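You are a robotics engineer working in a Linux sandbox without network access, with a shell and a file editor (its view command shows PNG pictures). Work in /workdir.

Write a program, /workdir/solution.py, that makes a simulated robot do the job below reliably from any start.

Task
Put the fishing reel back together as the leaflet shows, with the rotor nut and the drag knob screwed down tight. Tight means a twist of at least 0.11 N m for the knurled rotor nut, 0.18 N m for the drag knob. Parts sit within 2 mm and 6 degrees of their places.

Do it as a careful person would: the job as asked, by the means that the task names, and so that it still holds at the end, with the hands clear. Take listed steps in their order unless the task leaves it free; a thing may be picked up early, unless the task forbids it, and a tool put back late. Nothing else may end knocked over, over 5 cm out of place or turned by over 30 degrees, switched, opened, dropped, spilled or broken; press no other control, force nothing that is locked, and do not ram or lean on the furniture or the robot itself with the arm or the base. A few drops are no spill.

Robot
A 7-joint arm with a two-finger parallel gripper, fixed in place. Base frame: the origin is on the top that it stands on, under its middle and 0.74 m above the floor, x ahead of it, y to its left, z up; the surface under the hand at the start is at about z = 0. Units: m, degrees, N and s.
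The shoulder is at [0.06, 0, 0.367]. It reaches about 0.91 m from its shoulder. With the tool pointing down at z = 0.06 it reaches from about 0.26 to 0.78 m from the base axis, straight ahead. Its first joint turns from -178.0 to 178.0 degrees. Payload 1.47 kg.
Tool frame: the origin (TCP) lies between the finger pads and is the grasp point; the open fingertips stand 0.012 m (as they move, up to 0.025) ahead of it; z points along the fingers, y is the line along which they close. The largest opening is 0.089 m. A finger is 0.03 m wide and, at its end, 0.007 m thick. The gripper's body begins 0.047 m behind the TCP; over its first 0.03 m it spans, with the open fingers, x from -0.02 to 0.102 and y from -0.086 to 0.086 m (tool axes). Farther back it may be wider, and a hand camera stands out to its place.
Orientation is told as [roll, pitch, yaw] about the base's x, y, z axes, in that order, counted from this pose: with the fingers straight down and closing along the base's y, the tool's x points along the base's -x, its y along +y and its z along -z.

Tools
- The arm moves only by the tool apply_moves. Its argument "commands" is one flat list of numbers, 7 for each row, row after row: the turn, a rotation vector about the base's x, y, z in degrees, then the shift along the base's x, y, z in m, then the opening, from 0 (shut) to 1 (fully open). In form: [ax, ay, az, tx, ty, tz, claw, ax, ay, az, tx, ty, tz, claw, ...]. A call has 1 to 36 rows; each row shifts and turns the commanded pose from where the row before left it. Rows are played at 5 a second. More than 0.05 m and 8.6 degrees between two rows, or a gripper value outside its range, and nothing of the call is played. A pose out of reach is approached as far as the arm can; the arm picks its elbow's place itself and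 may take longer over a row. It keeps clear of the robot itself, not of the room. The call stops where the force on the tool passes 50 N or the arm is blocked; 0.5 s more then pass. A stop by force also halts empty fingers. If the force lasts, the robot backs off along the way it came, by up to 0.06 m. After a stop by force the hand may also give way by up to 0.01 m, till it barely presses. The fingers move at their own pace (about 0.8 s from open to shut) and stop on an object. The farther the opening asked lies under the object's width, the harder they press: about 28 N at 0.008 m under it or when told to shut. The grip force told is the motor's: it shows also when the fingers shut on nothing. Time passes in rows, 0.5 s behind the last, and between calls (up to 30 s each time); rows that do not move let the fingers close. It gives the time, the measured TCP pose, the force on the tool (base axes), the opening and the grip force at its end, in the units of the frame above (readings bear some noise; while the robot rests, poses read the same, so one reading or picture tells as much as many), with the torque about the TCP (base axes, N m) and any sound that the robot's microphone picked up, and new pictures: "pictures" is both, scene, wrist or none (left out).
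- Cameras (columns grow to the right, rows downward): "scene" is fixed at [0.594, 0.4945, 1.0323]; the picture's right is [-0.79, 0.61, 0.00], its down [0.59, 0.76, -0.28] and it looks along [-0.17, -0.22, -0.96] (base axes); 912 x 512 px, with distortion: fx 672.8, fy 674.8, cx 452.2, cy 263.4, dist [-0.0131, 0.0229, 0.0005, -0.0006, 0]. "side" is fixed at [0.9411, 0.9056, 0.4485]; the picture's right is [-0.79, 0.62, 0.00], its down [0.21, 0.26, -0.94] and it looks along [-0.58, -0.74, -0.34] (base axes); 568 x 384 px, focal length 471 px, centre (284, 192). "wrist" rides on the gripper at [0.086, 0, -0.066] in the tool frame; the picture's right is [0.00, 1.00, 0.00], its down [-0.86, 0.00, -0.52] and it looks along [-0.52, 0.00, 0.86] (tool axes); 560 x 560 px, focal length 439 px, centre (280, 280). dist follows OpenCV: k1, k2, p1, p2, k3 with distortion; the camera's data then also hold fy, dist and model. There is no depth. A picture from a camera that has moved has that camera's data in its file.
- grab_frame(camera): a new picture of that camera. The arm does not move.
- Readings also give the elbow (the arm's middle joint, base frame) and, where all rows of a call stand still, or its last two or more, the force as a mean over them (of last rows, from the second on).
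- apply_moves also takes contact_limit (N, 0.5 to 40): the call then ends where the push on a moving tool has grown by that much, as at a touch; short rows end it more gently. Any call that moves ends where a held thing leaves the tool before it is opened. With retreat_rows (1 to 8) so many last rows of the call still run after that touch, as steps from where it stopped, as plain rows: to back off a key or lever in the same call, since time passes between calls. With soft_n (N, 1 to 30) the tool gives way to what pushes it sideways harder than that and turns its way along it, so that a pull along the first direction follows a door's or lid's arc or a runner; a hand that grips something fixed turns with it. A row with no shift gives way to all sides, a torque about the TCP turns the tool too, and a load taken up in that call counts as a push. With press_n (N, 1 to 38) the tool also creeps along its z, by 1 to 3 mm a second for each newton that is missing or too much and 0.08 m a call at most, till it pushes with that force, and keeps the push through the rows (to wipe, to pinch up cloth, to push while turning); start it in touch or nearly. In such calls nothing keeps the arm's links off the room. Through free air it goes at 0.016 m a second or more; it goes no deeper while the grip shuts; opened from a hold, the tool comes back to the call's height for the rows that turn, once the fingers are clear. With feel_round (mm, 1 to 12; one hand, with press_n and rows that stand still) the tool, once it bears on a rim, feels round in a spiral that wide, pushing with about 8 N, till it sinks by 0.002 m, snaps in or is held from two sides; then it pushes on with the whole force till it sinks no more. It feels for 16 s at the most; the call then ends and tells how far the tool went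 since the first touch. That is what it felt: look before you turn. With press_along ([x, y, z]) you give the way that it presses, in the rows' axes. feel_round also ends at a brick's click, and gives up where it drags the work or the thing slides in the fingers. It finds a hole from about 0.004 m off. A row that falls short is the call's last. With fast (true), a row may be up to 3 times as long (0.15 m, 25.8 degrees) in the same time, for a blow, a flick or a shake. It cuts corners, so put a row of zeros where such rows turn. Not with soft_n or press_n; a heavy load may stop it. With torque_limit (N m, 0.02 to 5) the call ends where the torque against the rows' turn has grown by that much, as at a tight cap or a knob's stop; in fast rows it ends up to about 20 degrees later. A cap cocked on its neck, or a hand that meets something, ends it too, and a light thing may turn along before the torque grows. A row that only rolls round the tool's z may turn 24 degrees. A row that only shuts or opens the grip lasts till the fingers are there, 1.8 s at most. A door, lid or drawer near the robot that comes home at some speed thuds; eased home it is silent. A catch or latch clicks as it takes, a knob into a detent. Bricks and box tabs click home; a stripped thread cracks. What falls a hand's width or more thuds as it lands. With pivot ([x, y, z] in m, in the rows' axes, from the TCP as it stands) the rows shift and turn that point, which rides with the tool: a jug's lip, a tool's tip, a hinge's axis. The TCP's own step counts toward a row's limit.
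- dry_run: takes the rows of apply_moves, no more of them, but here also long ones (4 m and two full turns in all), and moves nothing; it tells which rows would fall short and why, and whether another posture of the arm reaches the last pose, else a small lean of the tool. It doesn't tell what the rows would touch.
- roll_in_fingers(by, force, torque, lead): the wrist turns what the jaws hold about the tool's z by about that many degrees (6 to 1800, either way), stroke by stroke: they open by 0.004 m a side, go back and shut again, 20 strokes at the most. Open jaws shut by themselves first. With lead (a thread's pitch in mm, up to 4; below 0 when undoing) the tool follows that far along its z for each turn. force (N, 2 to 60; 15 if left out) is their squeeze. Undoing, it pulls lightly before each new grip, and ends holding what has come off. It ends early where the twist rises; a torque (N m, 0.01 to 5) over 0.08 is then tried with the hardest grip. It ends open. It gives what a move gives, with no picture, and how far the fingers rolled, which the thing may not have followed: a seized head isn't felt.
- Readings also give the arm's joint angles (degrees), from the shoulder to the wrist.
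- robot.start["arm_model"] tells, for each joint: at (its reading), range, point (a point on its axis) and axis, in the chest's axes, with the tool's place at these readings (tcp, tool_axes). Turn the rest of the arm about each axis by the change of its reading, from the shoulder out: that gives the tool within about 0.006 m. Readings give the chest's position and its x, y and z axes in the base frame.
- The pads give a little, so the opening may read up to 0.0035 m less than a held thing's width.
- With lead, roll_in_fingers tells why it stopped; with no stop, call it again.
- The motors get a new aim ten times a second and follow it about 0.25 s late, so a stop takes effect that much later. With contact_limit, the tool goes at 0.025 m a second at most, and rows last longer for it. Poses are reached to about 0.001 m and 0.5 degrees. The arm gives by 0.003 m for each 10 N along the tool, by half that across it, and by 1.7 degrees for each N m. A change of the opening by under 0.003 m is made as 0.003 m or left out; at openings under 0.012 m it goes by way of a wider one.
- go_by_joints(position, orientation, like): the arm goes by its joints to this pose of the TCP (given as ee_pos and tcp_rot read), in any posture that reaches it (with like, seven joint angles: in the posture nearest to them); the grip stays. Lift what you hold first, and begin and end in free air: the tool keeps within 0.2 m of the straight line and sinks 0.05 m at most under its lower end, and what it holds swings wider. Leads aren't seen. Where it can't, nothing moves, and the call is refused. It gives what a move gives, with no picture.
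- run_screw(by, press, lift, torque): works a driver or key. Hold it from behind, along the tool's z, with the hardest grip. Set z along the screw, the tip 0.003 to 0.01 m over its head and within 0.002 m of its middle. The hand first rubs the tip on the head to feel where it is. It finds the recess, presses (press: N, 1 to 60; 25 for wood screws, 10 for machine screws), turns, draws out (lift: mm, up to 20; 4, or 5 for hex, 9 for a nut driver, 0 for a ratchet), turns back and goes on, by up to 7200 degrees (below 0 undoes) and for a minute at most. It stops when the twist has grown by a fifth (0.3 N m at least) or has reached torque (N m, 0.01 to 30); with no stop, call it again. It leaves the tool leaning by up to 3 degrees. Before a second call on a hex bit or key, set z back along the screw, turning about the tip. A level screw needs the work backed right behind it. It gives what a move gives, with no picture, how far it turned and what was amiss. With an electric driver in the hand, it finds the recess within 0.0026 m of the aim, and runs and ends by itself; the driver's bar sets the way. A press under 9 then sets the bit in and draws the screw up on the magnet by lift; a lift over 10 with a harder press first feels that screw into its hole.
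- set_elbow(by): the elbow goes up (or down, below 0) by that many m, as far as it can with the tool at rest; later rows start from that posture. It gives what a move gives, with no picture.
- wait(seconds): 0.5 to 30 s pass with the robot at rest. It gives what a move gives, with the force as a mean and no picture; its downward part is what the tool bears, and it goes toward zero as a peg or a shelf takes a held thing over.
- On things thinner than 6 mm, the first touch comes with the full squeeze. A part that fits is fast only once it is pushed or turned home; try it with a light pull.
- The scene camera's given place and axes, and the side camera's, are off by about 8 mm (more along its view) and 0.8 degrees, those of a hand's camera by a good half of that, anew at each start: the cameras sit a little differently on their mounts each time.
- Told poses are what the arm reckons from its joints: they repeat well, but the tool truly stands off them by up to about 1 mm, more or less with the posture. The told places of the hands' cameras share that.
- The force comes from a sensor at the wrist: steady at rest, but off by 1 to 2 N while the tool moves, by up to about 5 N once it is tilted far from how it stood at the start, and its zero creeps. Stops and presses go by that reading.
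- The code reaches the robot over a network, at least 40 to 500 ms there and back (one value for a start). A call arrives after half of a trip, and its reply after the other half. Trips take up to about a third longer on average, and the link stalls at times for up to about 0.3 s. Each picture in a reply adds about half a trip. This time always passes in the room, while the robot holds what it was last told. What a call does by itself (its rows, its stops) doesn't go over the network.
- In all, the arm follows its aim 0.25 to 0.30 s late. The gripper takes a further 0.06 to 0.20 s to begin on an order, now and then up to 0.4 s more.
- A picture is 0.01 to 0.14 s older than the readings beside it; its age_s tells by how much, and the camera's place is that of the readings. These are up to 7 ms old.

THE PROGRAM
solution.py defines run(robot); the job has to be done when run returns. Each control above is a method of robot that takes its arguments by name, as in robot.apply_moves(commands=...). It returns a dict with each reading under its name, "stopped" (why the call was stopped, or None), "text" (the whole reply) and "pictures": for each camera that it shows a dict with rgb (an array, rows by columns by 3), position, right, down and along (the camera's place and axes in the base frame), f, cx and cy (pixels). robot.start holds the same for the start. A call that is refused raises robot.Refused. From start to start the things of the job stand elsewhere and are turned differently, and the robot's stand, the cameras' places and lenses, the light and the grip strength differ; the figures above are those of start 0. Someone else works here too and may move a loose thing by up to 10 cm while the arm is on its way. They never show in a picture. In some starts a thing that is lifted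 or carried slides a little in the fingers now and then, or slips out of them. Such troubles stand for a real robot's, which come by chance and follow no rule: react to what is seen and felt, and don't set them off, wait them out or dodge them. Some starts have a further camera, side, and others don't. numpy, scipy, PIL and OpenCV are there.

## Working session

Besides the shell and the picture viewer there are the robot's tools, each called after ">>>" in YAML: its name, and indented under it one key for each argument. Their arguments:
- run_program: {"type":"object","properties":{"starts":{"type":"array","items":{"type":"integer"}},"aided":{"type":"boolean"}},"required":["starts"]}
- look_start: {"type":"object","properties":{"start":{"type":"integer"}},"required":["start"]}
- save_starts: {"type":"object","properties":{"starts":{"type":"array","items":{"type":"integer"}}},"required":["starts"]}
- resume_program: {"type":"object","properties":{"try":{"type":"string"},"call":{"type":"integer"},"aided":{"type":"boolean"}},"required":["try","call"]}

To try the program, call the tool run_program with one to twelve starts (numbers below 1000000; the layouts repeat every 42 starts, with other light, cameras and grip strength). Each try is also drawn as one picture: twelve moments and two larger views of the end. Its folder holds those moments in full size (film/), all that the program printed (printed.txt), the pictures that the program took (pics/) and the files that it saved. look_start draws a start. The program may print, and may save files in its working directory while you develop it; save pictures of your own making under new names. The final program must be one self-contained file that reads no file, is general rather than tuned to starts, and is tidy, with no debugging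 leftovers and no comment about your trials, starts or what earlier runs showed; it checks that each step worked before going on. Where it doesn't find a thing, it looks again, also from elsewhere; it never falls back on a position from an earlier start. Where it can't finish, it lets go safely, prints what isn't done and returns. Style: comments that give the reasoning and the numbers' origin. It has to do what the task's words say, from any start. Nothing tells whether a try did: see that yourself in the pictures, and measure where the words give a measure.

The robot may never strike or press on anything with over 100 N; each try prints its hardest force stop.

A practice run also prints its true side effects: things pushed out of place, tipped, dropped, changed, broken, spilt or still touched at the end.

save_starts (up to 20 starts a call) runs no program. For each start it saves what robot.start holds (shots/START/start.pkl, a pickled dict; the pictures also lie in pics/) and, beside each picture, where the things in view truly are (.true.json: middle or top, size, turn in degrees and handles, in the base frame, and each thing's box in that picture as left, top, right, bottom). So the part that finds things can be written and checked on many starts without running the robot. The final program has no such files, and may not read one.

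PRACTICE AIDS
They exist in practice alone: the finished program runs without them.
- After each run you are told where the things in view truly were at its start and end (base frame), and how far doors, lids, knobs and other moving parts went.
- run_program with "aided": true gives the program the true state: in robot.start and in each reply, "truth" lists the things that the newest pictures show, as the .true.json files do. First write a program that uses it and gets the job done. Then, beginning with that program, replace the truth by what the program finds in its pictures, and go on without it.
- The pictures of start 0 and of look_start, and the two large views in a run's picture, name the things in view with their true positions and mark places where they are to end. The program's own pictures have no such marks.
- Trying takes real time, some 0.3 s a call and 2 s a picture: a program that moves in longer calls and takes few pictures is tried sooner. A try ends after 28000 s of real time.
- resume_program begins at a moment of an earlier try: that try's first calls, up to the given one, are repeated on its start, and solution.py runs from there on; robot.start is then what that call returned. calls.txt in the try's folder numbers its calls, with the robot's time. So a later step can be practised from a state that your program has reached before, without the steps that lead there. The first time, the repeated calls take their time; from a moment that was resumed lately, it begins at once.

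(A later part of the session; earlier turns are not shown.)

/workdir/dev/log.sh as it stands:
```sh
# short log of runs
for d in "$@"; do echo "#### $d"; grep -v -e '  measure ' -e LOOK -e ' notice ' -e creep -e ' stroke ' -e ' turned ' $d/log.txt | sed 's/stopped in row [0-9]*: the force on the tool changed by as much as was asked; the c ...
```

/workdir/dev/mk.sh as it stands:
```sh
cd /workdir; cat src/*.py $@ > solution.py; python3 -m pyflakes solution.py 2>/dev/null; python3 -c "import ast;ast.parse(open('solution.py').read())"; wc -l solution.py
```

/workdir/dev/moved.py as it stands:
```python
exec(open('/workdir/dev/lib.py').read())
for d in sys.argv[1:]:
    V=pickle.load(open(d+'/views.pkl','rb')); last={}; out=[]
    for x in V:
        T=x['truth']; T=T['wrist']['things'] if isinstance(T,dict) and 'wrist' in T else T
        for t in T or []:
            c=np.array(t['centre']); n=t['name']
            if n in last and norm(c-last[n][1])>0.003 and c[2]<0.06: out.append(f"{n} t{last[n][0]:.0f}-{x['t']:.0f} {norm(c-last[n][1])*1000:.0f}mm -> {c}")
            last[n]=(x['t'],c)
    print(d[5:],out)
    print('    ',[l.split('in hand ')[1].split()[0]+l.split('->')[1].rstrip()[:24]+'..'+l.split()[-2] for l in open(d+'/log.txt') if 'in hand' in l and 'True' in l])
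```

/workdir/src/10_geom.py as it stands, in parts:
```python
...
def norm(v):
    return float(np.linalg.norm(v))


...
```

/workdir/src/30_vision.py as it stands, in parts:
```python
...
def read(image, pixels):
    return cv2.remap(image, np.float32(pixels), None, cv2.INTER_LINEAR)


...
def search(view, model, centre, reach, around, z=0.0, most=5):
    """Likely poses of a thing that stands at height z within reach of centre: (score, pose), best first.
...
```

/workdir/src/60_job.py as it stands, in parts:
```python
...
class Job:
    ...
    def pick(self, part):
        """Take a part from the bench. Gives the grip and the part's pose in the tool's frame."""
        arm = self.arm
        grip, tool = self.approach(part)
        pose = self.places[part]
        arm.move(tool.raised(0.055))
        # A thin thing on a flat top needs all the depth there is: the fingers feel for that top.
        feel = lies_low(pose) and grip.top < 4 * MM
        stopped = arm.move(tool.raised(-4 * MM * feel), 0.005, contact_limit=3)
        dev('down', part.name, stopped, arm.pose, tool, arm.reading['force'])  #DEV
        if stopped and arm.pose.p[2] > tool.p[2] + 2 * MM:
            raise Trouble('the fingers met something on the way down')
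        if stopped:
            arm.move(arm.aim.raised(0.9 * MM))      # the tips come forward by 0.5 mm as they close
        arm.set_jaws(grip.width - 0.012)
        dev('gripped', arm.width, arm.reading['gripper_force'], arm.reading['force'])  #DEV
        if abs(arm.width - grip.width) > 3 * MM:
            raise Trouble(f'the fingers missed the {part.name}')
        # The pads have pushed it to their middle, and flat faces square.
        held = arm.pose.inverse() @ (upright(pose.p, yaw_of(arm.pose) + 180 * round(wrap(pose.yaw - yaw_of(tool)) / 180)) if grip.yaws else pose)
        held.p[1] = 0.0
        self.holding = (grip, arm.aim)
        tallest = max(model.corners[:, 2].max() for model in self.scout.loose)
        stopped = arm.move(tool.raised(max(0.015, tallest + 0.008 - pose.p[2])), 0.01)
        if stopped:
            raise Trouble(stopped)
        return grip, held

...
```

```bash
cd /workdir && sh dev/log.sh runs/020_* | grep -v -e ' reel ' -e calibrated -e hunt; grep -h TEXT runs/020_start12/log.txt | cut -c1-600
```

```text
#### runs/020_start12
  47.7 plan fibre washer <688.8 -206.6 40.8 y-263.7 lean 0.0> <688.8 -206.6 18.0 y6.3>
  52.3 try 0 <689.5 -206.7 40.7 y-263.6 lean 0.1> -> <689.3 -206.7 40.4 y-263.6 lean 0.0> 0.0248 [-0.1 -0.1 0.1]
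   TEXT time_s: 52.3 | ee_pos: [0.6893, -0.2067, 0.0404] | tcp_rot: [0.0, 0.0, 96.4] | force: [-0.1, -0.1, 0.1] | mean force: [-0.09, 0.03, 0.01] | torque: [0.0, 0.0, 0.01] | gripper_width: 
  55.8 try 1 <689.3 -206.7 41.7 y-263.6 lean 0.0> -> <689.3 -206.7 41.7 y-263.6 lean 0.0> 0.0248 [-0.1 0.1 0.1]
  59.4 try 2 <689.1 -206.8 42.2 y-263.6 lean 0.0> -> <689.1 -206.8 42.2 y-263.6 lean 0.0> 0.0248 [-0.3 0.2 0]
  62.9 try 2.5 <689.4 -206.9 43.6 y-263.6 lean 0.0> -> <689.8 -207.3 45.3 y-263.6 lean 0.1> 0.0128 [0.3 -0.3 2.9]
   TEXT time_s: 62.9 | ee_pos: [0.6898, -0.2073, 0.0453] | tcp_rot: [-0.1, 0.0, 96.4] | force: [0.3, -0.3, 2.9] | mean force: [0.01, -0.04, 1.89] | torque: [0.0, 0.04, 0.0] | gripper_width: 
  69.7 plan steel washer <740.2 -200.8 40.8 y-263.7 lean 0.0> <740.2 -200.8 18.0 y6.3>
  76.3 down steel washer None <740.1 -200.4 40.7 y-263.7 lean 0.1> <740.2 -200.9 40.8 y-263.7 lean 0.0> [0.1 -0.1 0.2]
  77.8 gripped 0.0248 20.2 [-0.2 -0.1 0.1]
  90.4 put <591.8 -52.6 0.0 y0.0>
  96.2 table 0.9 <592.2 -52.7 23.9 y-185.4 lean 0.1> [-0.2 -0.2 0.7] 0.0246 -> <592.1 -52.5 24.5 y-185.4 lean 0.1> 0.0248 [-0.1 0 0]
  97.5   lifted None 0.0248
 108.7 table 0.5 <592.3 -52.4 24.1 y-185.4 lean 0.1> [-0.2 0.1 0.1] 0.0241 -> <591.2 -52.3 24.5 y-185.4 lean 0.1> 0.0248 [-0.3 -0.1 0.7]
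 110.1   lifted None 0.0248
 121.5 table 0.2 <591.8 -51.7 24.3 y-185.4 lean 0.1> [-0.3 -0.1 0.7] 0.0243 -> <591.9 -51.7 24.6 y-185.4 lean 0.1> 0.0248 [-0.1 0.2 1.1]
 122.7   lifted None 0.0248
 134.5 table 1.3 <590.9 -51.2 23.9 y-185.4 lean 0.1> [-0.2 0 0.6] 0.0249 -> <591.0 -51.4 24.8 y-185.4 lean 0.1> 0.0248 [-0.1 -0.1 0.3]
 135.8   lifted None 0.0248
 147.6 table 1.7 <591.1 -51.3 23.9 y-185.4 lean 0.1> [-0.4 -0.2 0.6] 0.025 -> <591.8 -51.4 27.3 y-185.4 lean 0.0> 0.0132 [-0.2 -0.1 3.1]
 157.4 table 2.1 <592.6 -47.6 23.9 y-185.4 lean 0.1> [-0.2 -0.2 0.6] 0.0258 -> <593.5 -47.8 27.4 y-185.4 lean 0.1> 0.0132 [0 -0.1 3]
 167.2 table 2.5 <592.8 -45.6 24.0 y-185.4 lean 0.0> [-0.2 0 0.9] 0.026 -> <592.8 -45.6 27.6 y-185.4 lean 0.1> 0.0132 [-0.7 0.1 2.9]
 170.9 END real 157.4 cpu 15.83
NoneType: None
#### runs/020_start5
  52.6 plan fibre washer <240.3 327.9 40.8 y-171.8 lean 0.0> <240.3 327.9 18.0 y-81.8>
  57.5 try 0 <240.3 327.8 40.9 y-171.8 lean 0.1> -> <240.3 327.8 40.9 y-171.8 lean 0.1> 0.0248 [-0.1 0 0.3]
   TEXT time_s: 57.5 | ee_pos: [0.2403, 0.3278, 0.0409] | tcp_rot: [0.0, 0.1, -171.8] | force: [-0.1, 0.0, 0.3] | mean force: [-0.27, 0.04, 0.11] | torque: [0.01, -0.03, -0.01] | gripper_wid
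  61.4 try 1 <240.4 327.6 41.9 y-171.8 lean 0.1> -> <240.4 327.5 41.8 y-171.8 lean 0.1> 0.0248 [-0.3 0 0.1]
  65.2 try 2 <240.2 327.7 42.9 y-171.8 lean 0.1> -> <240.2 327.6 42.8 y-171.8 lean 0.1> 0.0248 [-0.3 -0.1 0.2]
  69.0 try 2.5 <240.2 327.6 42.8 y-171.8 lean 0.1> -> <240.4 327.6 44.1 y-171.8 lean 0.1> 0.0248 [-0.8 -0.5 3.3]
  73.1 try 3 <240.6 328.1 44.2 y-171.8 lean 0.1> -> <241.1 327.7 46.1 y-171.9 lean 0.1> 0.0128 [-0.2 -0.3 0.6]
   TEXT time_s: 73.1 | ee_pos: [0.2411, 0.3277, 0.0461] | tcp_rot: [0.0, 0.1, -171.9] | force: [-0.2, -0.3, 0.6] | mean force: [-0.35, 0.04, 2.04] | torque: [-0.03, 0.01, 0.0] | gripper_widt
  81.5 plan steel washer <248.0 277.0 40.8 y-171.8 lean 0.0> <248.0 277.0 18.0 y-81.8>
  90.0 down steel washer None <248.4 277.4 42.8 y-171.9 lean 0.1> <248.0 277.0 40.8 y-171.8 lean 0.0> [-0.4 0 -0.2]
  91.5 gripped 0.0248 27.8 [-0.5 0 0]
 104.0 put <144.5 384.4 0.0 y0.0>
 110.9 table 0.9 <145.4 385.0 25.2 y-102.5 lean 0.2> [-0.6 -0.2 1.2] 0.0261 -> <145.6 385.5 28.6 y-102.5 lean 0.1> 0.0128 [-0.4 0.2 0.1]
 121.4 table 0.5 <149.9 386.1 25.0 y-102.6 lean 0.1> [-0.3 0.1 0] 0.025 -> <149.6 386.1 25.5 y-102.6 lean 0.1> 0.0248 [-0.4 0.1 0.3]
 122.8   lifted None 0.0248
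 135.0 table 0.2 <150.0 387.2 25.4 y-102.5 lean 0.1> [-0.3 -0.1 -0.1] 0.0254 -> <150.0 387.1 25.7 y-102.6 lean 0.2> 0.0244 [-0.5 0.2 1.3]
 136.4   lifted None 0.0244
 148.8 table 1.3 <150.3 386.8 25.1 y-102.6 lean 0.2> [-0.2 0.1 0.1] 0.0262 -> <150.4 387.6 28.6 y-102.6 lean 0.1> 0.0132 [0 -0.1 -0.1]
 159.2 table 1.7 <153.7 386.0 24.9 y-102.1 lean 0.2> [-0.6 0.3 0.1] 0.0268 -> <153.7 386.0 28.7 y-102.1 lean 0.2> 0.0132 [-0.6 -0.6 4.9]
 170.1 table 2.1 <152.4 385.7 24.9 y-102.0 lean 0.1> [-0.7 0.2 0.5] 0.0271 -> <153.8 386.8 28.6 y-102.1 lean 0.2> 0.0132 [0 0.4 3.3]
 180.8 table 2.5 <151.9 386.4 24.9 y-102.1 lean 0.2> [-0.5 0.1 0.5] 0.0272 -> <151.6 386.9 28.8 y-102.1 lean 0.3> 0.0132 [-0.4 0.2 3.1]
 184.8 END real 168.6 cpu 21.17
NoneType: None
#### runs/020_start7
  51.8 plan fibre washer <311.1 -603.7 40.8 y50.0 lean 0.0> <311.1 -603.7 18.0 y-40.0>
  56.7 try 0 <311.2 -603.8 41.1 y49.9 lean 0.2> -> <311.1 -603.6 41.2 y49.9 lean 0.1> 0.0248 [0.1 -0.3 0.6]
   TEXT time_s: 56.7 | ee_pos: [0.3111, -0.6036, 0.0412] | tcp_rot: [-0.1, -0.1, 49.9] | force: [0.1, -0.3, 0.6] | mean force: [0.14, -0.32, 0.41] | torque: [0.05, 0.03, 0.0] | gripper_width
  60.7 try 1 <311.1 -603.8 42.0 y49.9 lean 0.2> -> <311.0 -603.7 41.8 y49.9 lean 0.1> 0.0248 [0.3 -0.2 0.1]
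  64.6 try 2 <311.0 -603.7 42.8 y49.9 lean 0.2> -> <310.9 -603.6 42.6 y49.9 lean 0.1> 0.0248 [0.1 0 0]
  68.4 try 2.5 <311.0 -603.6 42.6 y49.9 lean 0.1> -> <310.9 -603.6 42.6 y49.9 lean 0.1> 0.0248 [0.2 0 0]
  72.3 try 3 <311.0 -603.8 43.9 y49.9 lean 0.2> -> <311.0 -603.7 43.7 y49.9 lean 0.1> 0.0248 [0.2 0 0.2]
  76.0 try 3.5 <311.0 -603.7 43.7 y49.9 lean 0.1> -> <311.2 -604.5 46.4 y49.9 lean 0.2> 0.013 [0.2 -0.4 2.7]
   TEXT time_s: 76.0 | ee_pos: [0.3112, -0.6045, 0.0464] | tcp_rot: [-0.2, 0.0, 49.9] | force: [0.2, -0.4, 2.7] | mean force: [0.26, -0.18, 2.04] | torque: [0.01, 0.02, -0.01] | gripper_widt
  83.3 plan steel washer <351.1 -636.9 40.8 y50.0 lean 0.0> <351.1 -636.9 18.0 y-40.0>
  90.3 down steel washer None <350.8 -636.6 40.8 y49.9 lean 0.1> <351.1 -636.9 40.8 y50.0 lean 0.0> [0.3 -0.1 0.2]
  91.9 gripped 0.0248 27.5 [0.3 0 0.4]
 105.1 put <389.4 -408.3 -0.1 y0.0>
 111.4 table 0.9 <390.1 -408.7 24.9 y-231.1 lean 0.1> [0.3 0.2 0.6] 0.0258 -> <389.7 -407.8 26.1 y-231.1 lean 0.1> 0.0248 [0.1 -0.1 0.9]
 112.7   lifted None 0.0248
 124.9 table 0.5 <378.8 -418.9 24.8 y-231.1 lean 0.2> [0 -0.1 0.5] 0.0249 -> <379.0 -419.0 25.5 y-231.1 lean 0.2> 0.0248 [0.8 -0.2 1.5]
 126.2   lifted None 0.0248
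 138.6 table 0.2 <378.8 -419.2 25.3 y-231.1 lean 0.2> [0.5 -0.1 0.6] 0.0254 -> <378.8 -419.1 25.6 y-231.1 lean 0.2> 0.0248 [0.3 0.1 1.3]
 139.9   lifted None 0.0248
 151.7 table 1.3 <378.6 -418.3 24.9 y-231.1 lean 0.1> [0.5 0.2 0.7] 0.0259 -> <378.5 -419.2 28.4 y-231.1 lean 0.2> 0.0122 [-0.1 0.7 2]
 162.5 table 1.7 <374.1 -424.9 25.0 y-231.1 lean 0.2> [0 0.2 0.9] 0.0264 -> <374.4 -426.2 28.4 y-231.2 lean 0.4> 0.0133 [-0.5 -0.1 3.9]
 172.9 table 2.1 <373.7 -426.3 24.9 y-231.1 lean 0.2> [0.4 0.4 -0.1] 0.0272 -> <373.8 -426.4 28.5 y-231.1 lean 0.2> 0.0133 [-0.4 0.8 3.9]
 183.3 table 2.5 <376.2 -424.2 24.9 y-231.1 lean 0.2> [0.4 0.1 0.5] 0.027 -> <376.2 -424.4 28.3 y-231.1 lean 0.2> 0.0133 [0.4 0 2.6]
 187.2 END real 171.2 cpu 19.58
NoneType: None
   TEXT time_s: 52.3 | ee_pos: [0.6893, -0.2067, 0.0404] | tcp_rot: [0.0, 0.0, 96.4] | force: [-0.1, -0.1, 0.1] | mean force: [-0.09, 0.03, 0.01] | torque: [0.0, 0.0, 0.01] | gripper_width: 0.0248 | gripper_force: 19.5 | joint angles: [-4.3, 63.6, -20.9, 70.7, 24.7, 50.0, 53.2] | elbow: [0.3421, -0.0399, 0.4541] | joints allow a turn about the tool's z of: [130.0, -260.0] | chest position: [-0.0001, -0.0001, 0.3671] | chest axes: [[1.0, 0.0, 0.0], [0.0, 1.0, 0.0], [0.0, 0.0, 1.0]]
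   TEXT time_s: 62.9 | ee_pos: [0.6898, -0.2073, 0.0453] | tcp_rot: [-0.1, 0.0, 96.4] | force: [0.3, -0.3, 2.9] | mean force: [0.01, -0.04, 1.89] | torque: [0.0, 0.04, 0.0] | gripper_width: 0.0128 | gripper_force: 0.0 | joint angles: [-4.3, 63.1, -21.1, 70.8, 24.6, 50.3, 53.2] | elbow: [0.341, -0.04, 0.456] | joints allow a turn about the tool's z of: [130.0, -260.0] | chest position: [-0.0001, -0.0001, 0.3671] | chest axes: [[1.0, 0.0, 0.0001], [0.0, 1.0, 0.0], [-0.0001, 0.0, 1.0]]
```

```bash
cd /workdir
sed -i 's/arm.move(arm.aim.raised(0.9 \* MM))      # the tips come forward by 0.5 mm as they close/arm.move(arm.aim.raised(0.2 * MM))/' src/60_job.py && sh dev/mk.sh dev/hooks.py dev/drop.py
```

```text
1413 solution.py
```

>>> run_program:
  starts: [42,47,49,52,53,55,56,65,67,69,72,73]
  aided: true

```text
start 42: the program ran to its end; ended at 288 s after 125 calls; force stops 0; side effects: none; picture: runs/021_start42/film.png
truly, at the start (base frame, m): reel rotor middle [0.507, 0.344, 0.021], turned 81.0 degrees; click gear middle [0.675, 0.376, 0.004], turned 101.0 degrees; reel spool middle [0.138, 0.258, 0.023], turned -60.0 degrees; fiber drag washer middle [0.642, 0.132, 0.02], turned -156.0 degrees; steel drag washer middle [0.69, 0.153, 0.02], turned -156.0 degrees; knurled rotor nut middle [0.57, 0.108, 0.006], turned -123.0 degrees; drag knob middle [0.37, 0.201, 0.011], turned 40.0 degrees
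truly, at the end (base frame, m):

start 47: the program ran to its end; ended at 285 s after 106 calls; force stops 0; side effects: none; picture: runs/021_start47/film.png
truly, at the start (base frame, m): reel rotor middle [0.046, 0.408, 0.021], turned 168.0 degrees; click gear middle [0.065, 0.329, 0.004], turned -54.0 degrees; reel spool middle [0.079, 0.644, 0.023], turned -65.0 degrees; fiber drag washer middle [0.241, 0.327, 0.02], turned 99.0 degrees; steel drag washer middle [0.249, 0.276, 0.02], turned 99.0 degrees; knurled rotor nut middle [0.132, 0.425, 0.006], turned -173.0 degrees; drag knob middle [0.252, 0.485, 0.011], turned -83.0 degrees; washer rest middle [0.245, 0.301, 0.009], turned 99.0 degrees; leaflet middle [-0.162, 0.472, 0.133], turned 99.0 degrees
truly, at the end (base frame, m): reel rotor middle [0.043, 0.321, 0.021], turned -81.0 degrees; click gear middle [0.094, 0.357, 0.004], turned -47.0 degrees; reel spool middle [0.093, 0.621, 0.023], turned -68.0 degrees; fiber drag washer middle [0.169, 0.434, 0.002], turned 140.0 degrees; steel drag washer middle [0.07, 0.485, 0.01], turned -135.0 degrees; knurled rotor nut middle [0.094, 0.38, 0.01], turned -16.0 degrees; drag knob middle [0.249, 0.595, 0.011], turned -62.0 degrees; washer rest middle [0.245, 0.301, 0.009], turned 99.0 degrees; leaflet middle [-0.162, 0.472, 0.133], turned 99.0 degrees

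start 49: the program ran to its end; ended at 382 s after 171 calls; force stops 0; side effects: none; picture: runs/021_start49/film.png
truly, at the start (base frame, m): reel rotor middle [0.472, -0.375, 0.021], turned 135.0 degrees; click gear middle [0.174, -0.259, 0.004], turned -126.0 degrees; reel spool middle [0.343, -0.49, 0.023], turned -47.0 degrees; fiber drag washer middle [0.311, -0.604, 0.02], turned 140.0 degrees; steel drag washer middle [0.351, -0.637, 0.02], turned 140.0 degrees; knurled rotor nut middle [0.341, -0.27, 0.006], turned -74.0 degrees; drag knob middle [0.389, -0.226, 0.011], turned 65.0 degrees
truly, at the end (base frame, m): reel rotor middle [0.272, -0.341, 0.113], turned 123.0 degrees; reel spool middle [0.265, -0.345, 0.124], turned -46.0 degrees; fiber drag washer middle [0.217, -0.405, 0.01], turned -20.0 degrees; steel drag washer middle [0.278, -0.418, 0.002], turned 176.0 degrees; knurled rotor nut middle [0.265, -0.345, 0.11], turned -79.0 degrees; drag knob middle [0.387, -0.447, 0.012], turned -84.0 degrees; washer rest middle [0.331, -0.62, 0.009], turned 140.0 degrees; leaflet middle [0.032, -0.511, 0.133], turned 123.0 degrees

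start 52: the program ran to its end; ended at 277 s after 111 calls; force stops 1, the hardest at 50 N; side effects: none; picture: runs/021_start52/film.png
truly, at the start (base frame, m): reel rotor middle [0.235, 0.15, 0.021], turned -84.0 degrees; click gear middle [0.106, 0.466, 0.004], turned 11.0 degrees; reel spool middle [0.025, 0.417, 0.023], turned 131.0 degrees; fiber drag washer middle [0.094, 0.344, 0.02], turned 121.0 degrees; steel drag washer middle [0.121, 0.299, 0.02], turned 121.0 degrees; knurled rotor nut middle [0.058, 0.651, 0.006], turned 40.0 degrees; drag knob middle [0.154, 0.637, 0.011], turned 152.0 degrees; washer rest middle [0.108, 0.322, 0.009], turned 121.0 degrees
truly, at the end (base frame, m):

start 53: the program ran to its end; ended at 302 s after 117 calls; force stops 0; side effects: reel spool on the floor; picture: runs/021_start53/film.png
truly, at the start (base frame, m): reel rotor middle [0.608, 0.186, 0.021], turned -58.0 degrees; click gear middle [0.347, -0.058, 0.004], turned -25.0 degrees; reel spool middle [0.574, 0.068, 0.023], turned 69.0 degrees; fiber drag washer middle [0.267, 0.05, 0.02], turned 16.0 degrees; steel drag washer middle [0.217, 0.036, 0.02], turned 16.0 degrees; knurled rotor nut middle [0.636, 0.102, 0.006], turned 149.0 degrees; drag knob middle [0.661, 0.352, 0.011], turned -77.0 degrees; leaflet middle [0.32, 0.356, 0.133], turned 30.0 degrees
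truly, at the end (base frame, m):

start 55: the program ran to its end; ended at 451 s after 187 calls; force stops 0; side effects: none; picture: runs/021_start55/film.png
truly, at the start (base frame, m): reel rotor middle [0.368, 0.204, 0.021], turned 38.0 degrees; click gear middle [0.533, 0.144, 0.004], turned 28.0 degrees; reel spool middle [0.531, 0.621, 0.023], turned 68.0 degrees; fiber drag washer middle [0.325, 0.122, 0.02], turned 36.0 degrees; steel drag washer middle [0.283, 0.092, 0.02], turned 36.0 degrees; knurled rotor nut middle [0.476, 0.15, 0.006], turned 49.0 degrees; drag knob middle [0.62, 0.308, 0.011], turned -60.0 degrees; washer rest middle [0.304, 0.107, 0.009], turned 36.0 degrees
truly, at the end (base frame, m):

start 56: the program ran to its end; ended at 295 s after 116 calls; force stops 0; side effects: none; picture: runs/021_start56/film.png
truly, at the start (base frame, m): reel rotor middle [0.608, -0.008, 0.021], turned -46.0 degrees; click gear middle [0.487, 0.018, 0.004], turned -74.0 degrees; reel spool middle [0.811, 0.018, 0.023], turned 174.0 degrees; fiber drag washer middle [0.304, 0.139, 0.02], turned 25.0 degrees; steel drag washer middle [0.256, 0.118, 0.02], turned 25.0 degrees; knurled rotor nut middle [0.7, 0.171, 0.006], turned 111.0 degrees; drag knob middle [0.753, 0.17, 0.011], turned 9.0 degrees; washer rest middle [0.28, 0.129, 0.009], turned 25.0 degrees
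truly, at the end (base frame, m):

start 65: the program ran to its end; ended at 414 s after 171 calls; force stops 0; side effects: none; picture: runs/021_start65/film.png
truly, at the start (base frame, m): reel rotor middle [0.759, -0.025, 0.021], turned 59.0 degrees; click gear middle [0.454, -0.019, 0.004], turned -47.0 degrees; reel spool middle [0.715, 0.096, 0.023], turned -98.0 degrees; fiber drag washer middle [0.35, -0.078, 0.02], turned 40.0 degrees; steel drag washer middle [0.31, -0.111, 0.02], turned 40.0 degrees; knurled rotor nut middle [0.45, 0.035, 0.006], turned -41.0 degrees; drag knob middle [0.789, -0.124, 0.011], turned 131.0 degrees; leaflet middle [0.519, 0.261, 0.133], turned 3.0 degrees
truly, at the end (base frame, m): reel rotor middle [0.554, -0.038, 0.113], turned 15.0 degrees; click gear middle [0.551, -0.029, 0.121], turned 23.0 degrees; reel spool middle [0.551, -0.029, 0.124], turned -114.0 degrees; fiber drag washer middle [0.468, -0.037, 0.002], turned 61.0 degrees; steel drag washer middle [0.434, -0.048, 0.002], turned 127.0 degrees; knurled rotor nut middle [0.551, -0.029, 0.11], turned 33.0 degrees; drag knob middle [0.497, 0.144, 0.012], turned 147.0 degrees; leaflet middle [0.519, 0.261, 0.133], turned 3.0 degrees; washer rest middle [0.33, -0.094, 0.009], turned 40.0 degrees

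start 67: the program ran to its end; ended at 231 s after 99 calls; force stops 0; side effects: reel rotor on the floor; reel nut on the floor; picture: runs/021_start67/film.png
truly, at the start (base frame, m): reel rotor middle [0.49, -0.242, 0.021], turned 99.0 degrees; click gear middle [0.423, -0.04, 0.004], turned -170.0 degrees; reel spool middle [0.598, -0.173, 0.023], turned 38.0 degrees; fiber drag washer middle [0.27, -0.139, 0.02], turned 36.0 degrees; steel drag washer middle [0.228, -0.17, 0.02], turned 36.0 degrees; knurled rotor nut middle [0.414, -0.157, 0.006], turned 132.0 degrees; drag knob middle [0.54, 0.094, 0.011], turned 62.0 degrees; washer rest middle [0.249, -0.154, 0.009], turned 36.0 degrees; leaflet middle [0.576, 0.275, 0.133], turned 14.0 degrees
truly, at the end (base frame, m): reel rotor middle [-0.267, -0.754, -0.719], turned -83.0 degrees; click gear middle [0.366, -0.131, 0.004], turned -74.0 degrees; reel spool middle [0.526, -0.191, 0.023], turned 37.0 degrees; fiber drag washer middle [0.451, -0.155, 0.002], turned 153.0 degrees; steel drag washer middle [0.381, -0.034, 0.002], turned -71.0 degrees; knurled rotor nut middle [0.96, 0.024, -0.73], turned 143.0 degrees; drag knob middle [0.861, 0.37, 0.011], turned 123.0 degrees; leaflet middle [0.576, 0.275, 0.133], turned 14.0 degrees; washer rest middle [0.249, -0.154, 0.009], turned 36.0 degrees

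start 69: the program ran to its end; ended at 425 s after 170 calls; force stops 0; side effects: none; picture: runs/021_start69/film.png
truly, at the start (base frame, m): reel rotor middle [0.352, 0.017, 0.021], turned 54.0 degrees; click gear middle [0.554, -0.209, 0.004], turned -6.0 degrees; reel spool middle [0.523, -0.118, 0.023], turned -33.0 degrees; fiber drag washer middle [0.602, -0.333, 0.02], turned 126.0 degrees; steel drag washer middle [0.633, -0.375, 0.02], turned 126.0 degrees; knurled rotor nut middle [0.32, -0.301, 0.006], turned 70.0 degrees; drag knob middle [0.272, 0.136, 0.011], turned -39.0 degrees
truly, at the end (base frame, m): reel rotor middle [0.375, -0.122, 0.113], turned 136.0 degrees; click gear middle [0.369, -0.127, 0.121], turned -4.0 degrees; reel spool middle [0.369, -0.127, 0.124], turned -41.0 degrees; fiber drag washer middle [0.48, -0.223, 0.002], turned 93.0 degrees; steel drag washer middle [0.433, -0.17, 0.002], turned -60.0 degrees; knurled rotor nut middle [0.369, -0.127, 0.11], turned 86.0 degrees; drag knob middle [0.272, -0.03, 0.012], turned 152.0 degrees; leaflet middle [0.201, -0.399, 0.133], turned 131.0 degrees

start 72: the program ran to its end; ended at 432 s after 168 calls; force stops 0; side effects: none; picture: runs/021_start72/film.png
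truly, at the start (base frame, m): reel rotor middle [0.013, 0.702, 0.021], turned 66.0 degrees; click gear middle [0.114, 0.45, 0.004], turned 84.0 degrees; reel spool middle [0.014, 0.388, 0.023], turned -151.0 degrees; fiber drag washer middle [0.264, 0.316, 0.02], turned 133.0 degrees; steel drag washer middle [0.299, 0.278, 0.02], turned 133.0 degrees; knurled rotor nut middle [0.245, 0.497, 0.006], turned 112.0 degrees; drag knob middle [0.221, 0.729, 0.011], turned 102.0 degrees; leaflet middle [-0.177, 0.503, 0.133], turned 98.0 degrees
truly, at the end (base frame, m):

start 73: the program ran to its end; ended at 301 s after 115 calls; force stops 0; side effects: none; picture: runs/021_start73/film.png
truly, at the start (base frame, m): reel rotor middle [0.502, 0.105, 0.021], turned 48.0 degrees; click gear middle [0.349, 0.201, 0.004], turned 77.0 degrees; reel spool middle [0.643, 0.426, 0.023], turned 110.0 degrees; fiber drag washer middle [0.326, 0.13, 0.02], turned 68.0 degrees; steel drag washer middle [0.306, 0.082, 0.02], turned 68.0 degrees; knurled rotor nut middle [0.603, 0.333, 0.006], turned -107.0 degrees; drag knob middle [0.556, 0.199, 0.011], turned 165.0 degrees; washer rest middle [0.316, 0.106, 0.009], turned 68.0 degrees
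truly, at the end (base frame, m): reel rotor middle [0.438, 0.266, 0.113], turned -1.0 degrees; click gear middle [0.373, 0.211, 0.004], turned 152.0 degrees; reel spool middle [0.627, 0.353, 0.023], turned 110.0 degrees; fiber drag washer middle [0.452, 0.108, 0.002], turned -108.0 degrees; steel drag washer middle [0.39, 0.214, 0.007], turned -116.0 degrees; knurled rotor nut middle [0.531, 0.305, 0.006], turned 23.0 degrees; drag knob middle [0.452, 0.263, 0.124], turned -111.0 degrees; washer rest middle [0.316, 0.106, 0.009], turned 68.0 degrees; leaflet middle [0.298, 0.538, 0.133], turned 65.0 degrees
```

```bash
cd /workdir && cat > dev/landed.py <<'EOF'
import glob,re,sys,numpy as np
rows=[]
for d in sorted(glob.glob(sys.argv[1])):
    L=open(d+'/log.txt').read().split('\n'); 
    for l in L:
        if 'calibrated' in l: m=re.search(r'<(\S+) (\S+) \S+ y(\S+)>',l); reel=np.array([float(m[1]),float(m[2])]); a=np.radians(float(m[3])); R=np.array([[np.cos(a),np.sin(a)],[-np.sin(a),np.cos(a)]])
        if 'DROPPED' in l: m=re.search(r'DROPPED (.*) <(\S+) (\S+) (\S+) y\S+( tilt (\S+))?>',l); dr=np.array([float(m[i]) for i in (2,3,4)]); tl=m[6]
        if 'LANDED' in l:
            n=l.split('LANDED ')[1]; name=n.split(' (')[0].split(' None')[0]
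            if 'None' in n: rows.append((name,d[-2:],'from',(R@(dr[:2]-reel)).round(),round(dr[2]),tl,'lost')); continue
            c,y,t,f=eval('('+n.split(' (')[1]); c=np.array(c)*1000
            rows.append((name,d[-2:],'from',(R@(dr[:2]-reel)).round(),round(dr[2]),tl,'to',(R@(c[:2]-reel)).round(),'z',round(f[0]*1000),'tilt',t,'moved',round(np.linalg.norm(c[:2]-dr[:2]))))
for r in sorted(rows,key=lambda r:r[0]): print(*r)
EOF
python3 dev/landed.py 'runs/021_*'; grep -h -e '!!!' -e CRASH runs/021_*/log.txt | cut -c1-150
```

```text
click gear 42 from [ 65. -88.] 99 5.4 to [ 106. -102.] z 0 tilt 0 moved 43
click gear 47 from [  9. -42.] 147 2.4 to [ -30. -156.] z 0 tilt 0 moved 120
click gear 52 from [ 12. -77.] 121 5.1 to [  43. -112.] z 0 tilt 0 moved 48
click gear 53 from [ 23. -87.] 131 13.1 to [  18. -108.] z -4 tilt 90 moved 21
click gear 56 from [ 46. -18.] 142 2.0 to [ 69. -18.] z 0 tilt 0 moved 23
click gear 67 from [-17. -32.] 140 5.7 to [  22. -172.] z 0 tilt 0 moved 145
click gear 73 from [ -2. -19.] 170 12.5 to [ -2. -96.] z 0 tilt 0 moved 77
drag knob 42 from [-3.  1.] 166 12.4 lost
drag knob 47 from [ 75. -23.] 102 8.2 to [159.  56.] z 0 tilt 0 moved 115
drag knob 49 from [54.  5.] 163 12.5 to [  46. -151.] z -10 tilt 143 moved 156
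drag knob 52 from [8. 8.] 174 9.7 lost
drag knob 55 from [42. 31.] 149 4.0 lost
drag knob 56 from [-16.  90.] 72 6.7 lost
drag knob 65 from [24. 31.] 165 4.5 to [-181.   -7.] z -10 tilt 143 moved 208
drag knob 67 from [-16.   6.] 173 1.5 to [-352.  425.] z 0 tilt 0 moved 537
drag knob 69 from [-1.  5.] 177 11.4 to [  6. 137.] z -10 tilt 143 moved 132
drag knob 72 from [44. 59.] 149 11.5 lost
drag knob 73 from [8. 2.] 173 0.4 to [18.  1.] z 98 tilt 93 moved 10
fibre washer 42 from [-44. -83.] 104 7.1 lost
fibre washer 47 from [ 41. -69.] 100 9.1 to [ 56. -91.] z 0 tilt 0 moved 26
fibre washer 49 from [-12. -27.] 167 5.3 to [-74. -24.] z 8 tilt 0 moved 62
fibre washer 52 from [ -2. -20.] 182 1.4 to [  22. -105.] z 0 tilt 0 moved 88
fibre washer 53 from [-22. -94.] 96 5.8 lost
fibre washer 55 from [  3. -26.] 171 7.9 to [-19. -75.] z 0 tilt 180 moved 54
fibre washer 56 from [ -1. -18.] 173 4.6 lost
fibre washer 65 from [  0. -46.] 166 8.6 to [-14. -82.] z 0 tilt 0 moved 38
fibre washer 67 from [  0. -75.] 105 8.6 to [ 65. -95.] z 0 tilt 180 moved 67
fibre washer 69 from [   3. -118.] 85 0.3 to [   5. -147.] z 0 tilt 0 moved 29
fibre washer 72 from [ 49. -95.] 99 0.7 to [  59. -122.] z 0 tilt 0 moved 28
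fibre washer 73 from [  1. -18.] 173 0.7 to [ 121. -114.] z 0 tilt 180 moved 154
rotor 47 from [-0.  0.] 176 0.8 to [ -86. -184.] z 0 tilt 0 moved 202
rotor 52 from [ 12. -77.] 121 5.1 to [-30. -64.] z -8 tilt 104 moved 44
rotor 56 from [-174.  -28.] 149 4.0 to [120. 170.] z 0 tilt 0 moved 355
rotor 67 from [8. 0.] 178 13.3 to [ 483. -931.] z -740 tilt 0 moved 1045
rotor nut 42 from [-19. -13.] 172 4.4 to [-59.   4.] z 8 tilt 0 moved 43
rotor nut 47 from [  9. -42.] 147 2.4 to [ -27. -133.] z -4 tilt 90 moved 98
rotor nut 52 from [ 12. -77.] 121 5.1 to [ 9. 95.] z 0 tilt 0 moved 172
rotor nut 53 from [65. 31.] 140 4.6 to [79. 40.] z -4 tilt 90 moved 16
rotor nut 56 from [ 0. -1.] 177 3.3 to [-11.  75.] z 0 tilt 0 moved 78
rotor nut 67 from [  6. -21.] 173 10.5 to [  8. 442.] z -744 tilt 90 moved 463
rotor nut 73 from [37. 70.] 132 3.9 to [49. 85.] z 0 tilt 180 moved 19
spool 42 from [ 48. 108.] 112 12.4 lost
spool 47 from [-1. 94.] 70 2.8 to [  9. 105.] z 0 tilt 0 moved 15
spool 52 from [-25. -46.] 144 9.6 to [  42. -196.] z -12 tilt 91 moved 164
spool 53 from [22. -9.] 174 13.9 lost
spool 55 from [0. 3.] 177 5.2 to [-189.  280.] z 0 tilt 0 moved 335
spool 56 from [ 44. 116.] 63 8.8 to [-52. 105.] z 0 tilt 180 moved 97
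spool 67 from [-17. -32.] 140 5.7 to [117. -30.] z 0 tilt 0 moved 134
spool 73 from [ -2. -19.] 170 12.5 to [ 88. 185.] z 0 tilt 0 moved 223
steel washer 42 from [-1.  4.] 177 11.5 lost
steel washer 47 from [ 22. -46.] 145 5.3 to [-34. -25.] z 8 tilt 180 moved 60
steel washer 49 from [-13. -46.] 166 11.9 to [-29. -68.] z 0 tilt 0 moved 27
steel washer 52 from [ -2. -84.] 181 0.8 lost
steel washer 53 from [ -5. -17.] 167 9.2 lost
steel washer 55 from [  0. -31.] 169 1.8 lost
steel washer 56 from [ 1. -4.] 177 9.9 lost
steel washer 65 from [  9. -98.] 102 11.4 to [ -12. -117.] z 0 tilt 0 moved 29
steel washer 67 from [  4. -43.] 150 1.1 to [ -69. -135.] z 0 tilt 180 moved 117
steel washer 69 from [ -0. -66.] 152 0.7 to [ 12. -76.] z 0 tilt 180 moved 16
steel washer 72 from [1. 4.] 177 10.7 lost
steel washer 73 from [ 15. -98.] 104 8.4 to [  4. -77.] z -2 tilt 154 moved 24
 120.6 !!! TROUBLE no way to take hold of the click gear
  98.0 !!! TROUBLE stopped in row 5: the held thing left the tool; the commanded pose is now the measured one
 119.6 !!! TROUBLE stopped in row 22: the force on the tool passed its limit at 50 N (the readings are from a
 297.9 !!! TROUBLE no free way for the hand
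  58.0 !!! TROUBLE the fingers missed the rotor <362.1 209.2 37.1 y-231.9 lean 0.1> 0.0699
  57.5 !!! TROUBLE the fingers missed the rotor
 130.4 !!! TROUBLE the fingers missed the spool
 174.6 !!! TROUBLE the fingers missed the spool
```

```bash
cd /workdir && for s in 49 55 65 69 72 73; do sh dev/log.sh runs/021_start$s | grep -e OFFSET -e ' slid ' -e ' felt ' -e '####' | cut -c1-150 | sed 's/<[0-9.]* [-0-9.]* /</g'; done | head -80; grep -h TEXT runs/021_*/log.txt | head -3 | cut -c1-700
```

```text
#### runs/021_start49
  69.0 OFFSET 1.2 359.5
  74.4 slid rotor TOUCH <114.2 y33.1 tilt 0.1> <92.0 y32.9> [-0.4 0.6 0.2] 0.0825
  77.8 felt stopped in row 2: it sank and bears again, or is held from two sides; the commanded pose i <90.7 y33.3 tilt 0.2> [0 0.3 0.3] 
 101.7 OFFSET 1.8 316.1
 107.0 slid rotor nut TOUCH <115.9 y-11.9 tilt 0.2> <110.0 y-12.1> [0.3 0 -0.3] 0.0196
 110.2 felt stopped in row 2: it sank and bears again, or is held from two sides; the commanded pose i <109.5 y-11.9 tilt 0.4> [0.3 -0.5 
 235.2 OFFSET 1.8 328.1
 237.8 slid click gear TOUCH <152.7 y18.0 tilt 0.1> <116.5 y17.9> [0 0.4 -0.3] 0.0216
 242.5 felt stopped in row 2: it sank and bears again, or is held from two sides; the commanded pose i <115.8 y18.0 tilt 0.2> [0 -0.1 0.7
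 266.1 OFFSET 1.8 17.22
 270.9 slid spool TOUCH <127.7 y2.9 tilt 0.2> <109.3 y2.9> [-0.2 -0.1 -0.5] 0.0572
 274.2 felt stopped in row 2: it sank and bears again, or is held from two sides; the commanded pose i <112.4 y3.2 tilt 1.3> [-0.3 0 1.3]
#### runs/021_start55
  87.0 OFFSET 1.2 6.004
  94.1 slid rotor TOUCH <91.9 y-37.6 tilt 0.2> <91.9 y-37.5> [-0.7 0 0.2] 0.0823
 119.9 OFFSET 1.2 187.7
 125.4 slid rotor nut TOUCH <110.2 y22.5 tilt 0.1> <109.9 y22.5> [0.7 -0.4 0.1] 0.02
 249.6 OFFSET 1.8 353.8
 252.2 slid click gear TOUCH <152.6 y22.5 tilt 0.1> <116.4 y22.5> [0.4 -0.6 -0.3] 0.0212
 266.4 felt stopped in row 2: it sank and bears again, or is held from two sides; the commanded pose i <115.6 y22.3 tilt 2.2> [0.1 0.9 0.5
#### runs/021_start65
  65.8 OFFSET 1.8 334
  71.3 slid rotor TOUCH <114.9 y-74.9 tilt 0.1> <92.0 y-75.0> [-0.8 -0.3 0.4] 0.0824
  74.8 felt stopped in row 2: it sank and bears again, or is held from two sides; the commanded pose i <91.9 y-75.0 tilt 0.2> [-0.1 -0.2 0
  98.2 OFFSET 1.2 230.3
 104.0 slid rotor nut TOUCH <110.3 y74.8 tilt 0.1> <110.0 y75.0> [0.6 0.1 0.4] 0.0205
 234.8 OFFSET 1.2 265.9
 237.8 slid click gear TOUCH <151.8 y60.2 tilt 0.1> <116.5 y60.0> [-0.1 0.6 0.8] 0.0213
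 248.0 felt stopped in row 2: it sank and bears again, or is held from two sides; the commanded pose i <114.9 y59.8 tilt 0.7> [0 0.5 0.7] 
 273.5 OFFSET 2.5 118.9
 278.6 slid spool TOUCH <127.7 y-15.0 tilt 0.2> <110.8 y-15.0> [1.5 -2.4 -0.5] 0.0581
 296.9 felt the arm fell short <113.3 y-15.9 tilt 0.7> [0.1 -3.9 8.6] 0.0581
#### runs/021_start69
  70.1 OFFSET 1.8 310.4
  75.6 slid rotor TOUCH <114.9 y47.2 tilt 0.2> <91.8 y47.2> [-0.6 0.4 -0.2] 0.0823
  93.2 felt stopped in row 2: it sank and bears again, or is held from two sides; the commanded pose i <91.9 y46.3 tilt 0.5> [0 0.3 -0.1]
 122.1 OFFSET 1.8 177.7
 127.8 slid rotor nut TOUCH <110.6 y17.0 tilt 0.2> <109.8 y17.2> [3.2 0.3 -0.4] 0.0195
 253.5 OFFSET 1.8 160
 256.4 slid click gear TOUCH <152.5 y2.6 tilt 0.4> <116.3 y2.2> [1.5 0.1 0.5] 0.0204
 267.3 felt stopped in row 2: it sank and bears again, or is held from two sides; the commanded pose i <116.7 y2.0 tilt 0.6> [0.2 -0.5 1.
 291.9 OFFSET 1.8 246.3
 296.9 slid spool TOUCH <128.9 y-12.6 tilt 0.2> <111.6 y-12.8> [-0.2 1.6 -0.3] 0.0575
 300.0 felt stopped in row 2: it sank and bears again, or is held from two sides; the commanded pose i <113.9 y-12.5 tilt 1.4> [-1 -0.2 1
#### runs/021_start72
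  71.2 OFFSET 2.5 332.4
  77.1 slid rotor TOUCH <116.0 y6.9> <92.0 y6.9> [-1.2 0.6 -0.2] 0.0822
  85.0 felt stopped in row 2: it sank and bears again, or is held from two sides; the commanded pose i <91.7 y6.9 tilt 0.6> [0 -0.7 1] 0.0
 113.2 OFFSET 1.2 83.31
 118.8 slid rotor nut TOUCH <115.4 y6.8 tilt 0.2> <110.0 y6.9> [-0.1 -0.3 -0.1] 0.0208
 121.7 felt stopped in row 2: it sank and bears again, or is held from two sides; the commanded pose i <110.0 y7.1 tilt 0.3> [-0.1 0.1 0.4
 252.6 OFFSET 2.5 255.1
 256.2 slid click gear TOUCH <148.0 y37.1 tilt 0.6> <116.5 y36.9> [0.9 2 0.2] 0.0217
 269.4 felt stopped in row 2: it sank and bears again, or is held from two sides; the commanded pose i <116.2 y36.9 tilt 0.5> [0 -0.6 0.7]
 295.8 OFFSET 2.5 268.8
 302.5 slid spool TOUCH <113.1 y-8.4 tilt 0.5> <109.8 y-8.1> [-0.9 2.3 0.7] 0.0577
#### runs/021_start73
  69.7 OFFSET 2.5 335
  75.2 slid rotor TOUCH <116.0 y-42.0 tilt 0.1> <92.0 y-41.9> [-0.1 -0.6 0.8] 0.0824
  82.8 felt stopped in row 2: it sank and bears again, or is held from two sides; the commanded pose i <91.7 y-42.1 tilt 0.3> [-0.1 -0.6 0
   TEXT time_s: 71.8 | ee_pos: [0.4868, 0.1843, 0.129] | tcp_rot: [0.0, 0.0, -80.6] | force: [0.0, -0.5, 0.6] | mean force: [-0.66, -1.61, 2.96] | torque: [-0.04, 0.05, -0.01] | gripper_width: 0.0823 | gripper_force: 22.9 | joint angles: [20.4, 18.8, 2.8, 129.8, -1.7, 31.5, -74.9] | elbow: [0.194, 0.053, 0.6281] | joints allow a turn about the tool's z of: [290.0, -140.0] | the tool went since the first touch: [-0.0005, -0.0006, -0.023] | chest position: [-0.0, 0.0001, 0.367] | chest axes: [[1.0, 0.0, 0.0], [0.0, 1.0, 0.0], [0.0, 0.0, 1.0]] | stopped in row 2: it sank and bears again, or is held from two sides; the commanded pos
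   TEXT time_s: 77.8 | ee_pos: [0.2663, -0.3446, 0.1298] | tcp_rot: [0.0, 0.3, -146.7] | force: [0.0, 0.3, 0.3] | mean force: [-1.47, 0.8, 2.84] | torque: [-0.01, 0.01, 0.0] | gripper_width: 0.0825 | gripper_force: 20.6 | joint angles: [-55.1, 9.8, -3.9, 143.3, 2.1, 27.0, -94.1] | elbow: [0.115, -0.085, 0.6472] | joints allow a turn about the tool's z of: [310.0, -90.0] | the tool went since the first touch: [-0.0004, 0.0002, -0.0225] | chest position: [0.0, 0.0001, 0.3669] | chest axes: [[1.0, 0.0, 0.0], [0.0, 1.0, 0.0], [0.0, 0.0, 1.0]] | stopped in row 2: it sank and bears again, or is held from two sides; the commanded pose 
   TEXT time_s: 110.2 | ee_pos: [0.2663, -0.3455, 0.1362] | tcp_rot: [0.4, -0.3, 123.2] | force: [0.3, -0.5, 0.9] | mean force: [-1.36, 1.58, 6.16] | torque: [-0.02, 0.06, 0.0] | gripper_width: 0.0191 | gripper_force: 20.8 | joint angles: [-48.2, 9.1, -10.5, 142.8, 2.7, 28.6, -4.1] | elbow: [0.1179, -0.0791, 0.6481] | joints allow a turn about the tool's z of: [220.0, -180.0] | the tool went since the first touch: [-0.0007, 0.0011, -0.006] | chest position: [0.0, 0.0001, 0.3669] | chest axes: [[1.0, 0.0, 0.0], [0.0, 1.0, 0.0], [0.0, 0.0, 1.0]] | stopped in row 2: it sank and bears again, or is held from two sides; the commanded 
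```

```bash
cd /workdir && grep -l -e 'missed' -e 'no way to take' runs/021_*/log.txt; for s in 55 73 42; do grep -B12 -m1 -e 'missed' runs/021_start$s/log.txt | grep -v measure | cut -c1-170; done; python3 dev/moved.py runs/021_start{55,73,42,53,72} 2>&1 | cut -c1-400
```

```text
runs/021_start47/log.txt
runs/021_start55/log.txt
runs/021_start56/log.txt
runs/021_start67/log.txt
runs/021_start73/log.txt
  33.7 notice fibre washer 0.9802 <324.9 119.8 18.0 y36.2>
  33.7 notice steel washer 0.9147 <282.6 89.2 18.0 y36.2>
  33.7 ===== rotor
  52.0 LOOK 7 <362.3 208.1 147.1 y-231.9 lean 0.2> [63 2 -28 150 1 28 86]
  52.0 notice rotor 0.9163 <362.5 208.9 -0.0 y-51.7>
  52.0 notice fibre washer 0.9977 <325.0 121.0 18.0 y36.2>
  56.5 down rotor None <362.2 209.2 37.0 y-231.9 lean 0.1> <362.5 208.9 36.9 y-231.7 lean 0.0> [0.1 0 0.3]
  58.0 gripped 0.0699 0.1 [0.2 -0.1 0.2]
  58.0 !!! TROUBLE the fingers missed the rotor <362.1 209.2 37.1 y-231.9 lean 0.1> 0.0699
 144.2 DROPPED click gear <424.0 261.1 170.3 y26.0 tilt 12.5> None
 145.8 LANDED click gear ([0.372, 0.204, 0.004], 146.0, 0, [0.0, 0.008])
 153.3 LOOK 14 <376.9 206.9 129.2 y-146.6 lean 10.2> [20 4 12 157 -4 9 3]
 153.3 VIEW click gear ([0.372, 0.204, 0.004], 0)
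 160.2 LOOK 15 <365.7 203.3 129.5 y3.2 lean 10.2> [6 10 25 142 1 38 -153]
 160.2 VIEW click gear ([0.372, 0.204, 0.004], 0)
 160.2 ===== spool
 168.7 LOOK 16 <641.9 424.1 150.1 y-149.9 lean 8.0> [40 57 -6 62 6 53 4]
 168.7 notice spool 0.8839 <643.1 426.6 -0.0 y0.0>
 172.9 down spool None <642.2 425.7 40.2 y-149.9 lean 8.2> <642.1 426.1 40.2 y-150.0 lean 8.0> [-0.4 -0.1 -0.4]
 174.6 gripped 0.0456 0 [-0.2 -0.3 -0.5]
 174.6 !!! TROUBLE the fingers missed the spool
021_start55 ['reel rotor t52-64 75mm -> [0.322 0.263 0.021]', 'reel spool t295-322 66mm -> [0.47  0.645 0.023]', 'fiber drag washer t344-365 152mm -> [0.389 0.259 0.002]']
     []
021_start73 ['knurled rotor nut t96-117 77mm -> [0.531 0.305 0.006]', 'click gear t133-153 23mm -> [0.372 0.204 0.004]', 'reel spool t169-184 75mm -> [0.627 0.353 0.023]', 'fiber drag washer t197-220 129mm -> [0.452 0.108 0.002]', 'click gear t232-256 7mm -> [0.373 0.211 0.004]', 'steel drag washer t232-256 157mm -> [0.39  0.214 0.007]']
     []
021_start42 ['knurled rotor nut t82-103 80mm -> [0.492 0.125 0.014]', 'click gear t109-129 126mm -> [0.572 0.304 0.004]']
     []
021_start53 ['knurled rotor nut t87-107 68mm -> [0.574 0.129 0.01 ]', 'click gear t123-144 159mm -> [0.422 0.082 0.01 ]']
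     []
021_start72 ['fiber drag washer t314-337 143mm -> [0.182 0.432 0.002]']
     ['spool [-0.3147 0.196 1.34] [-..0.2336']
```

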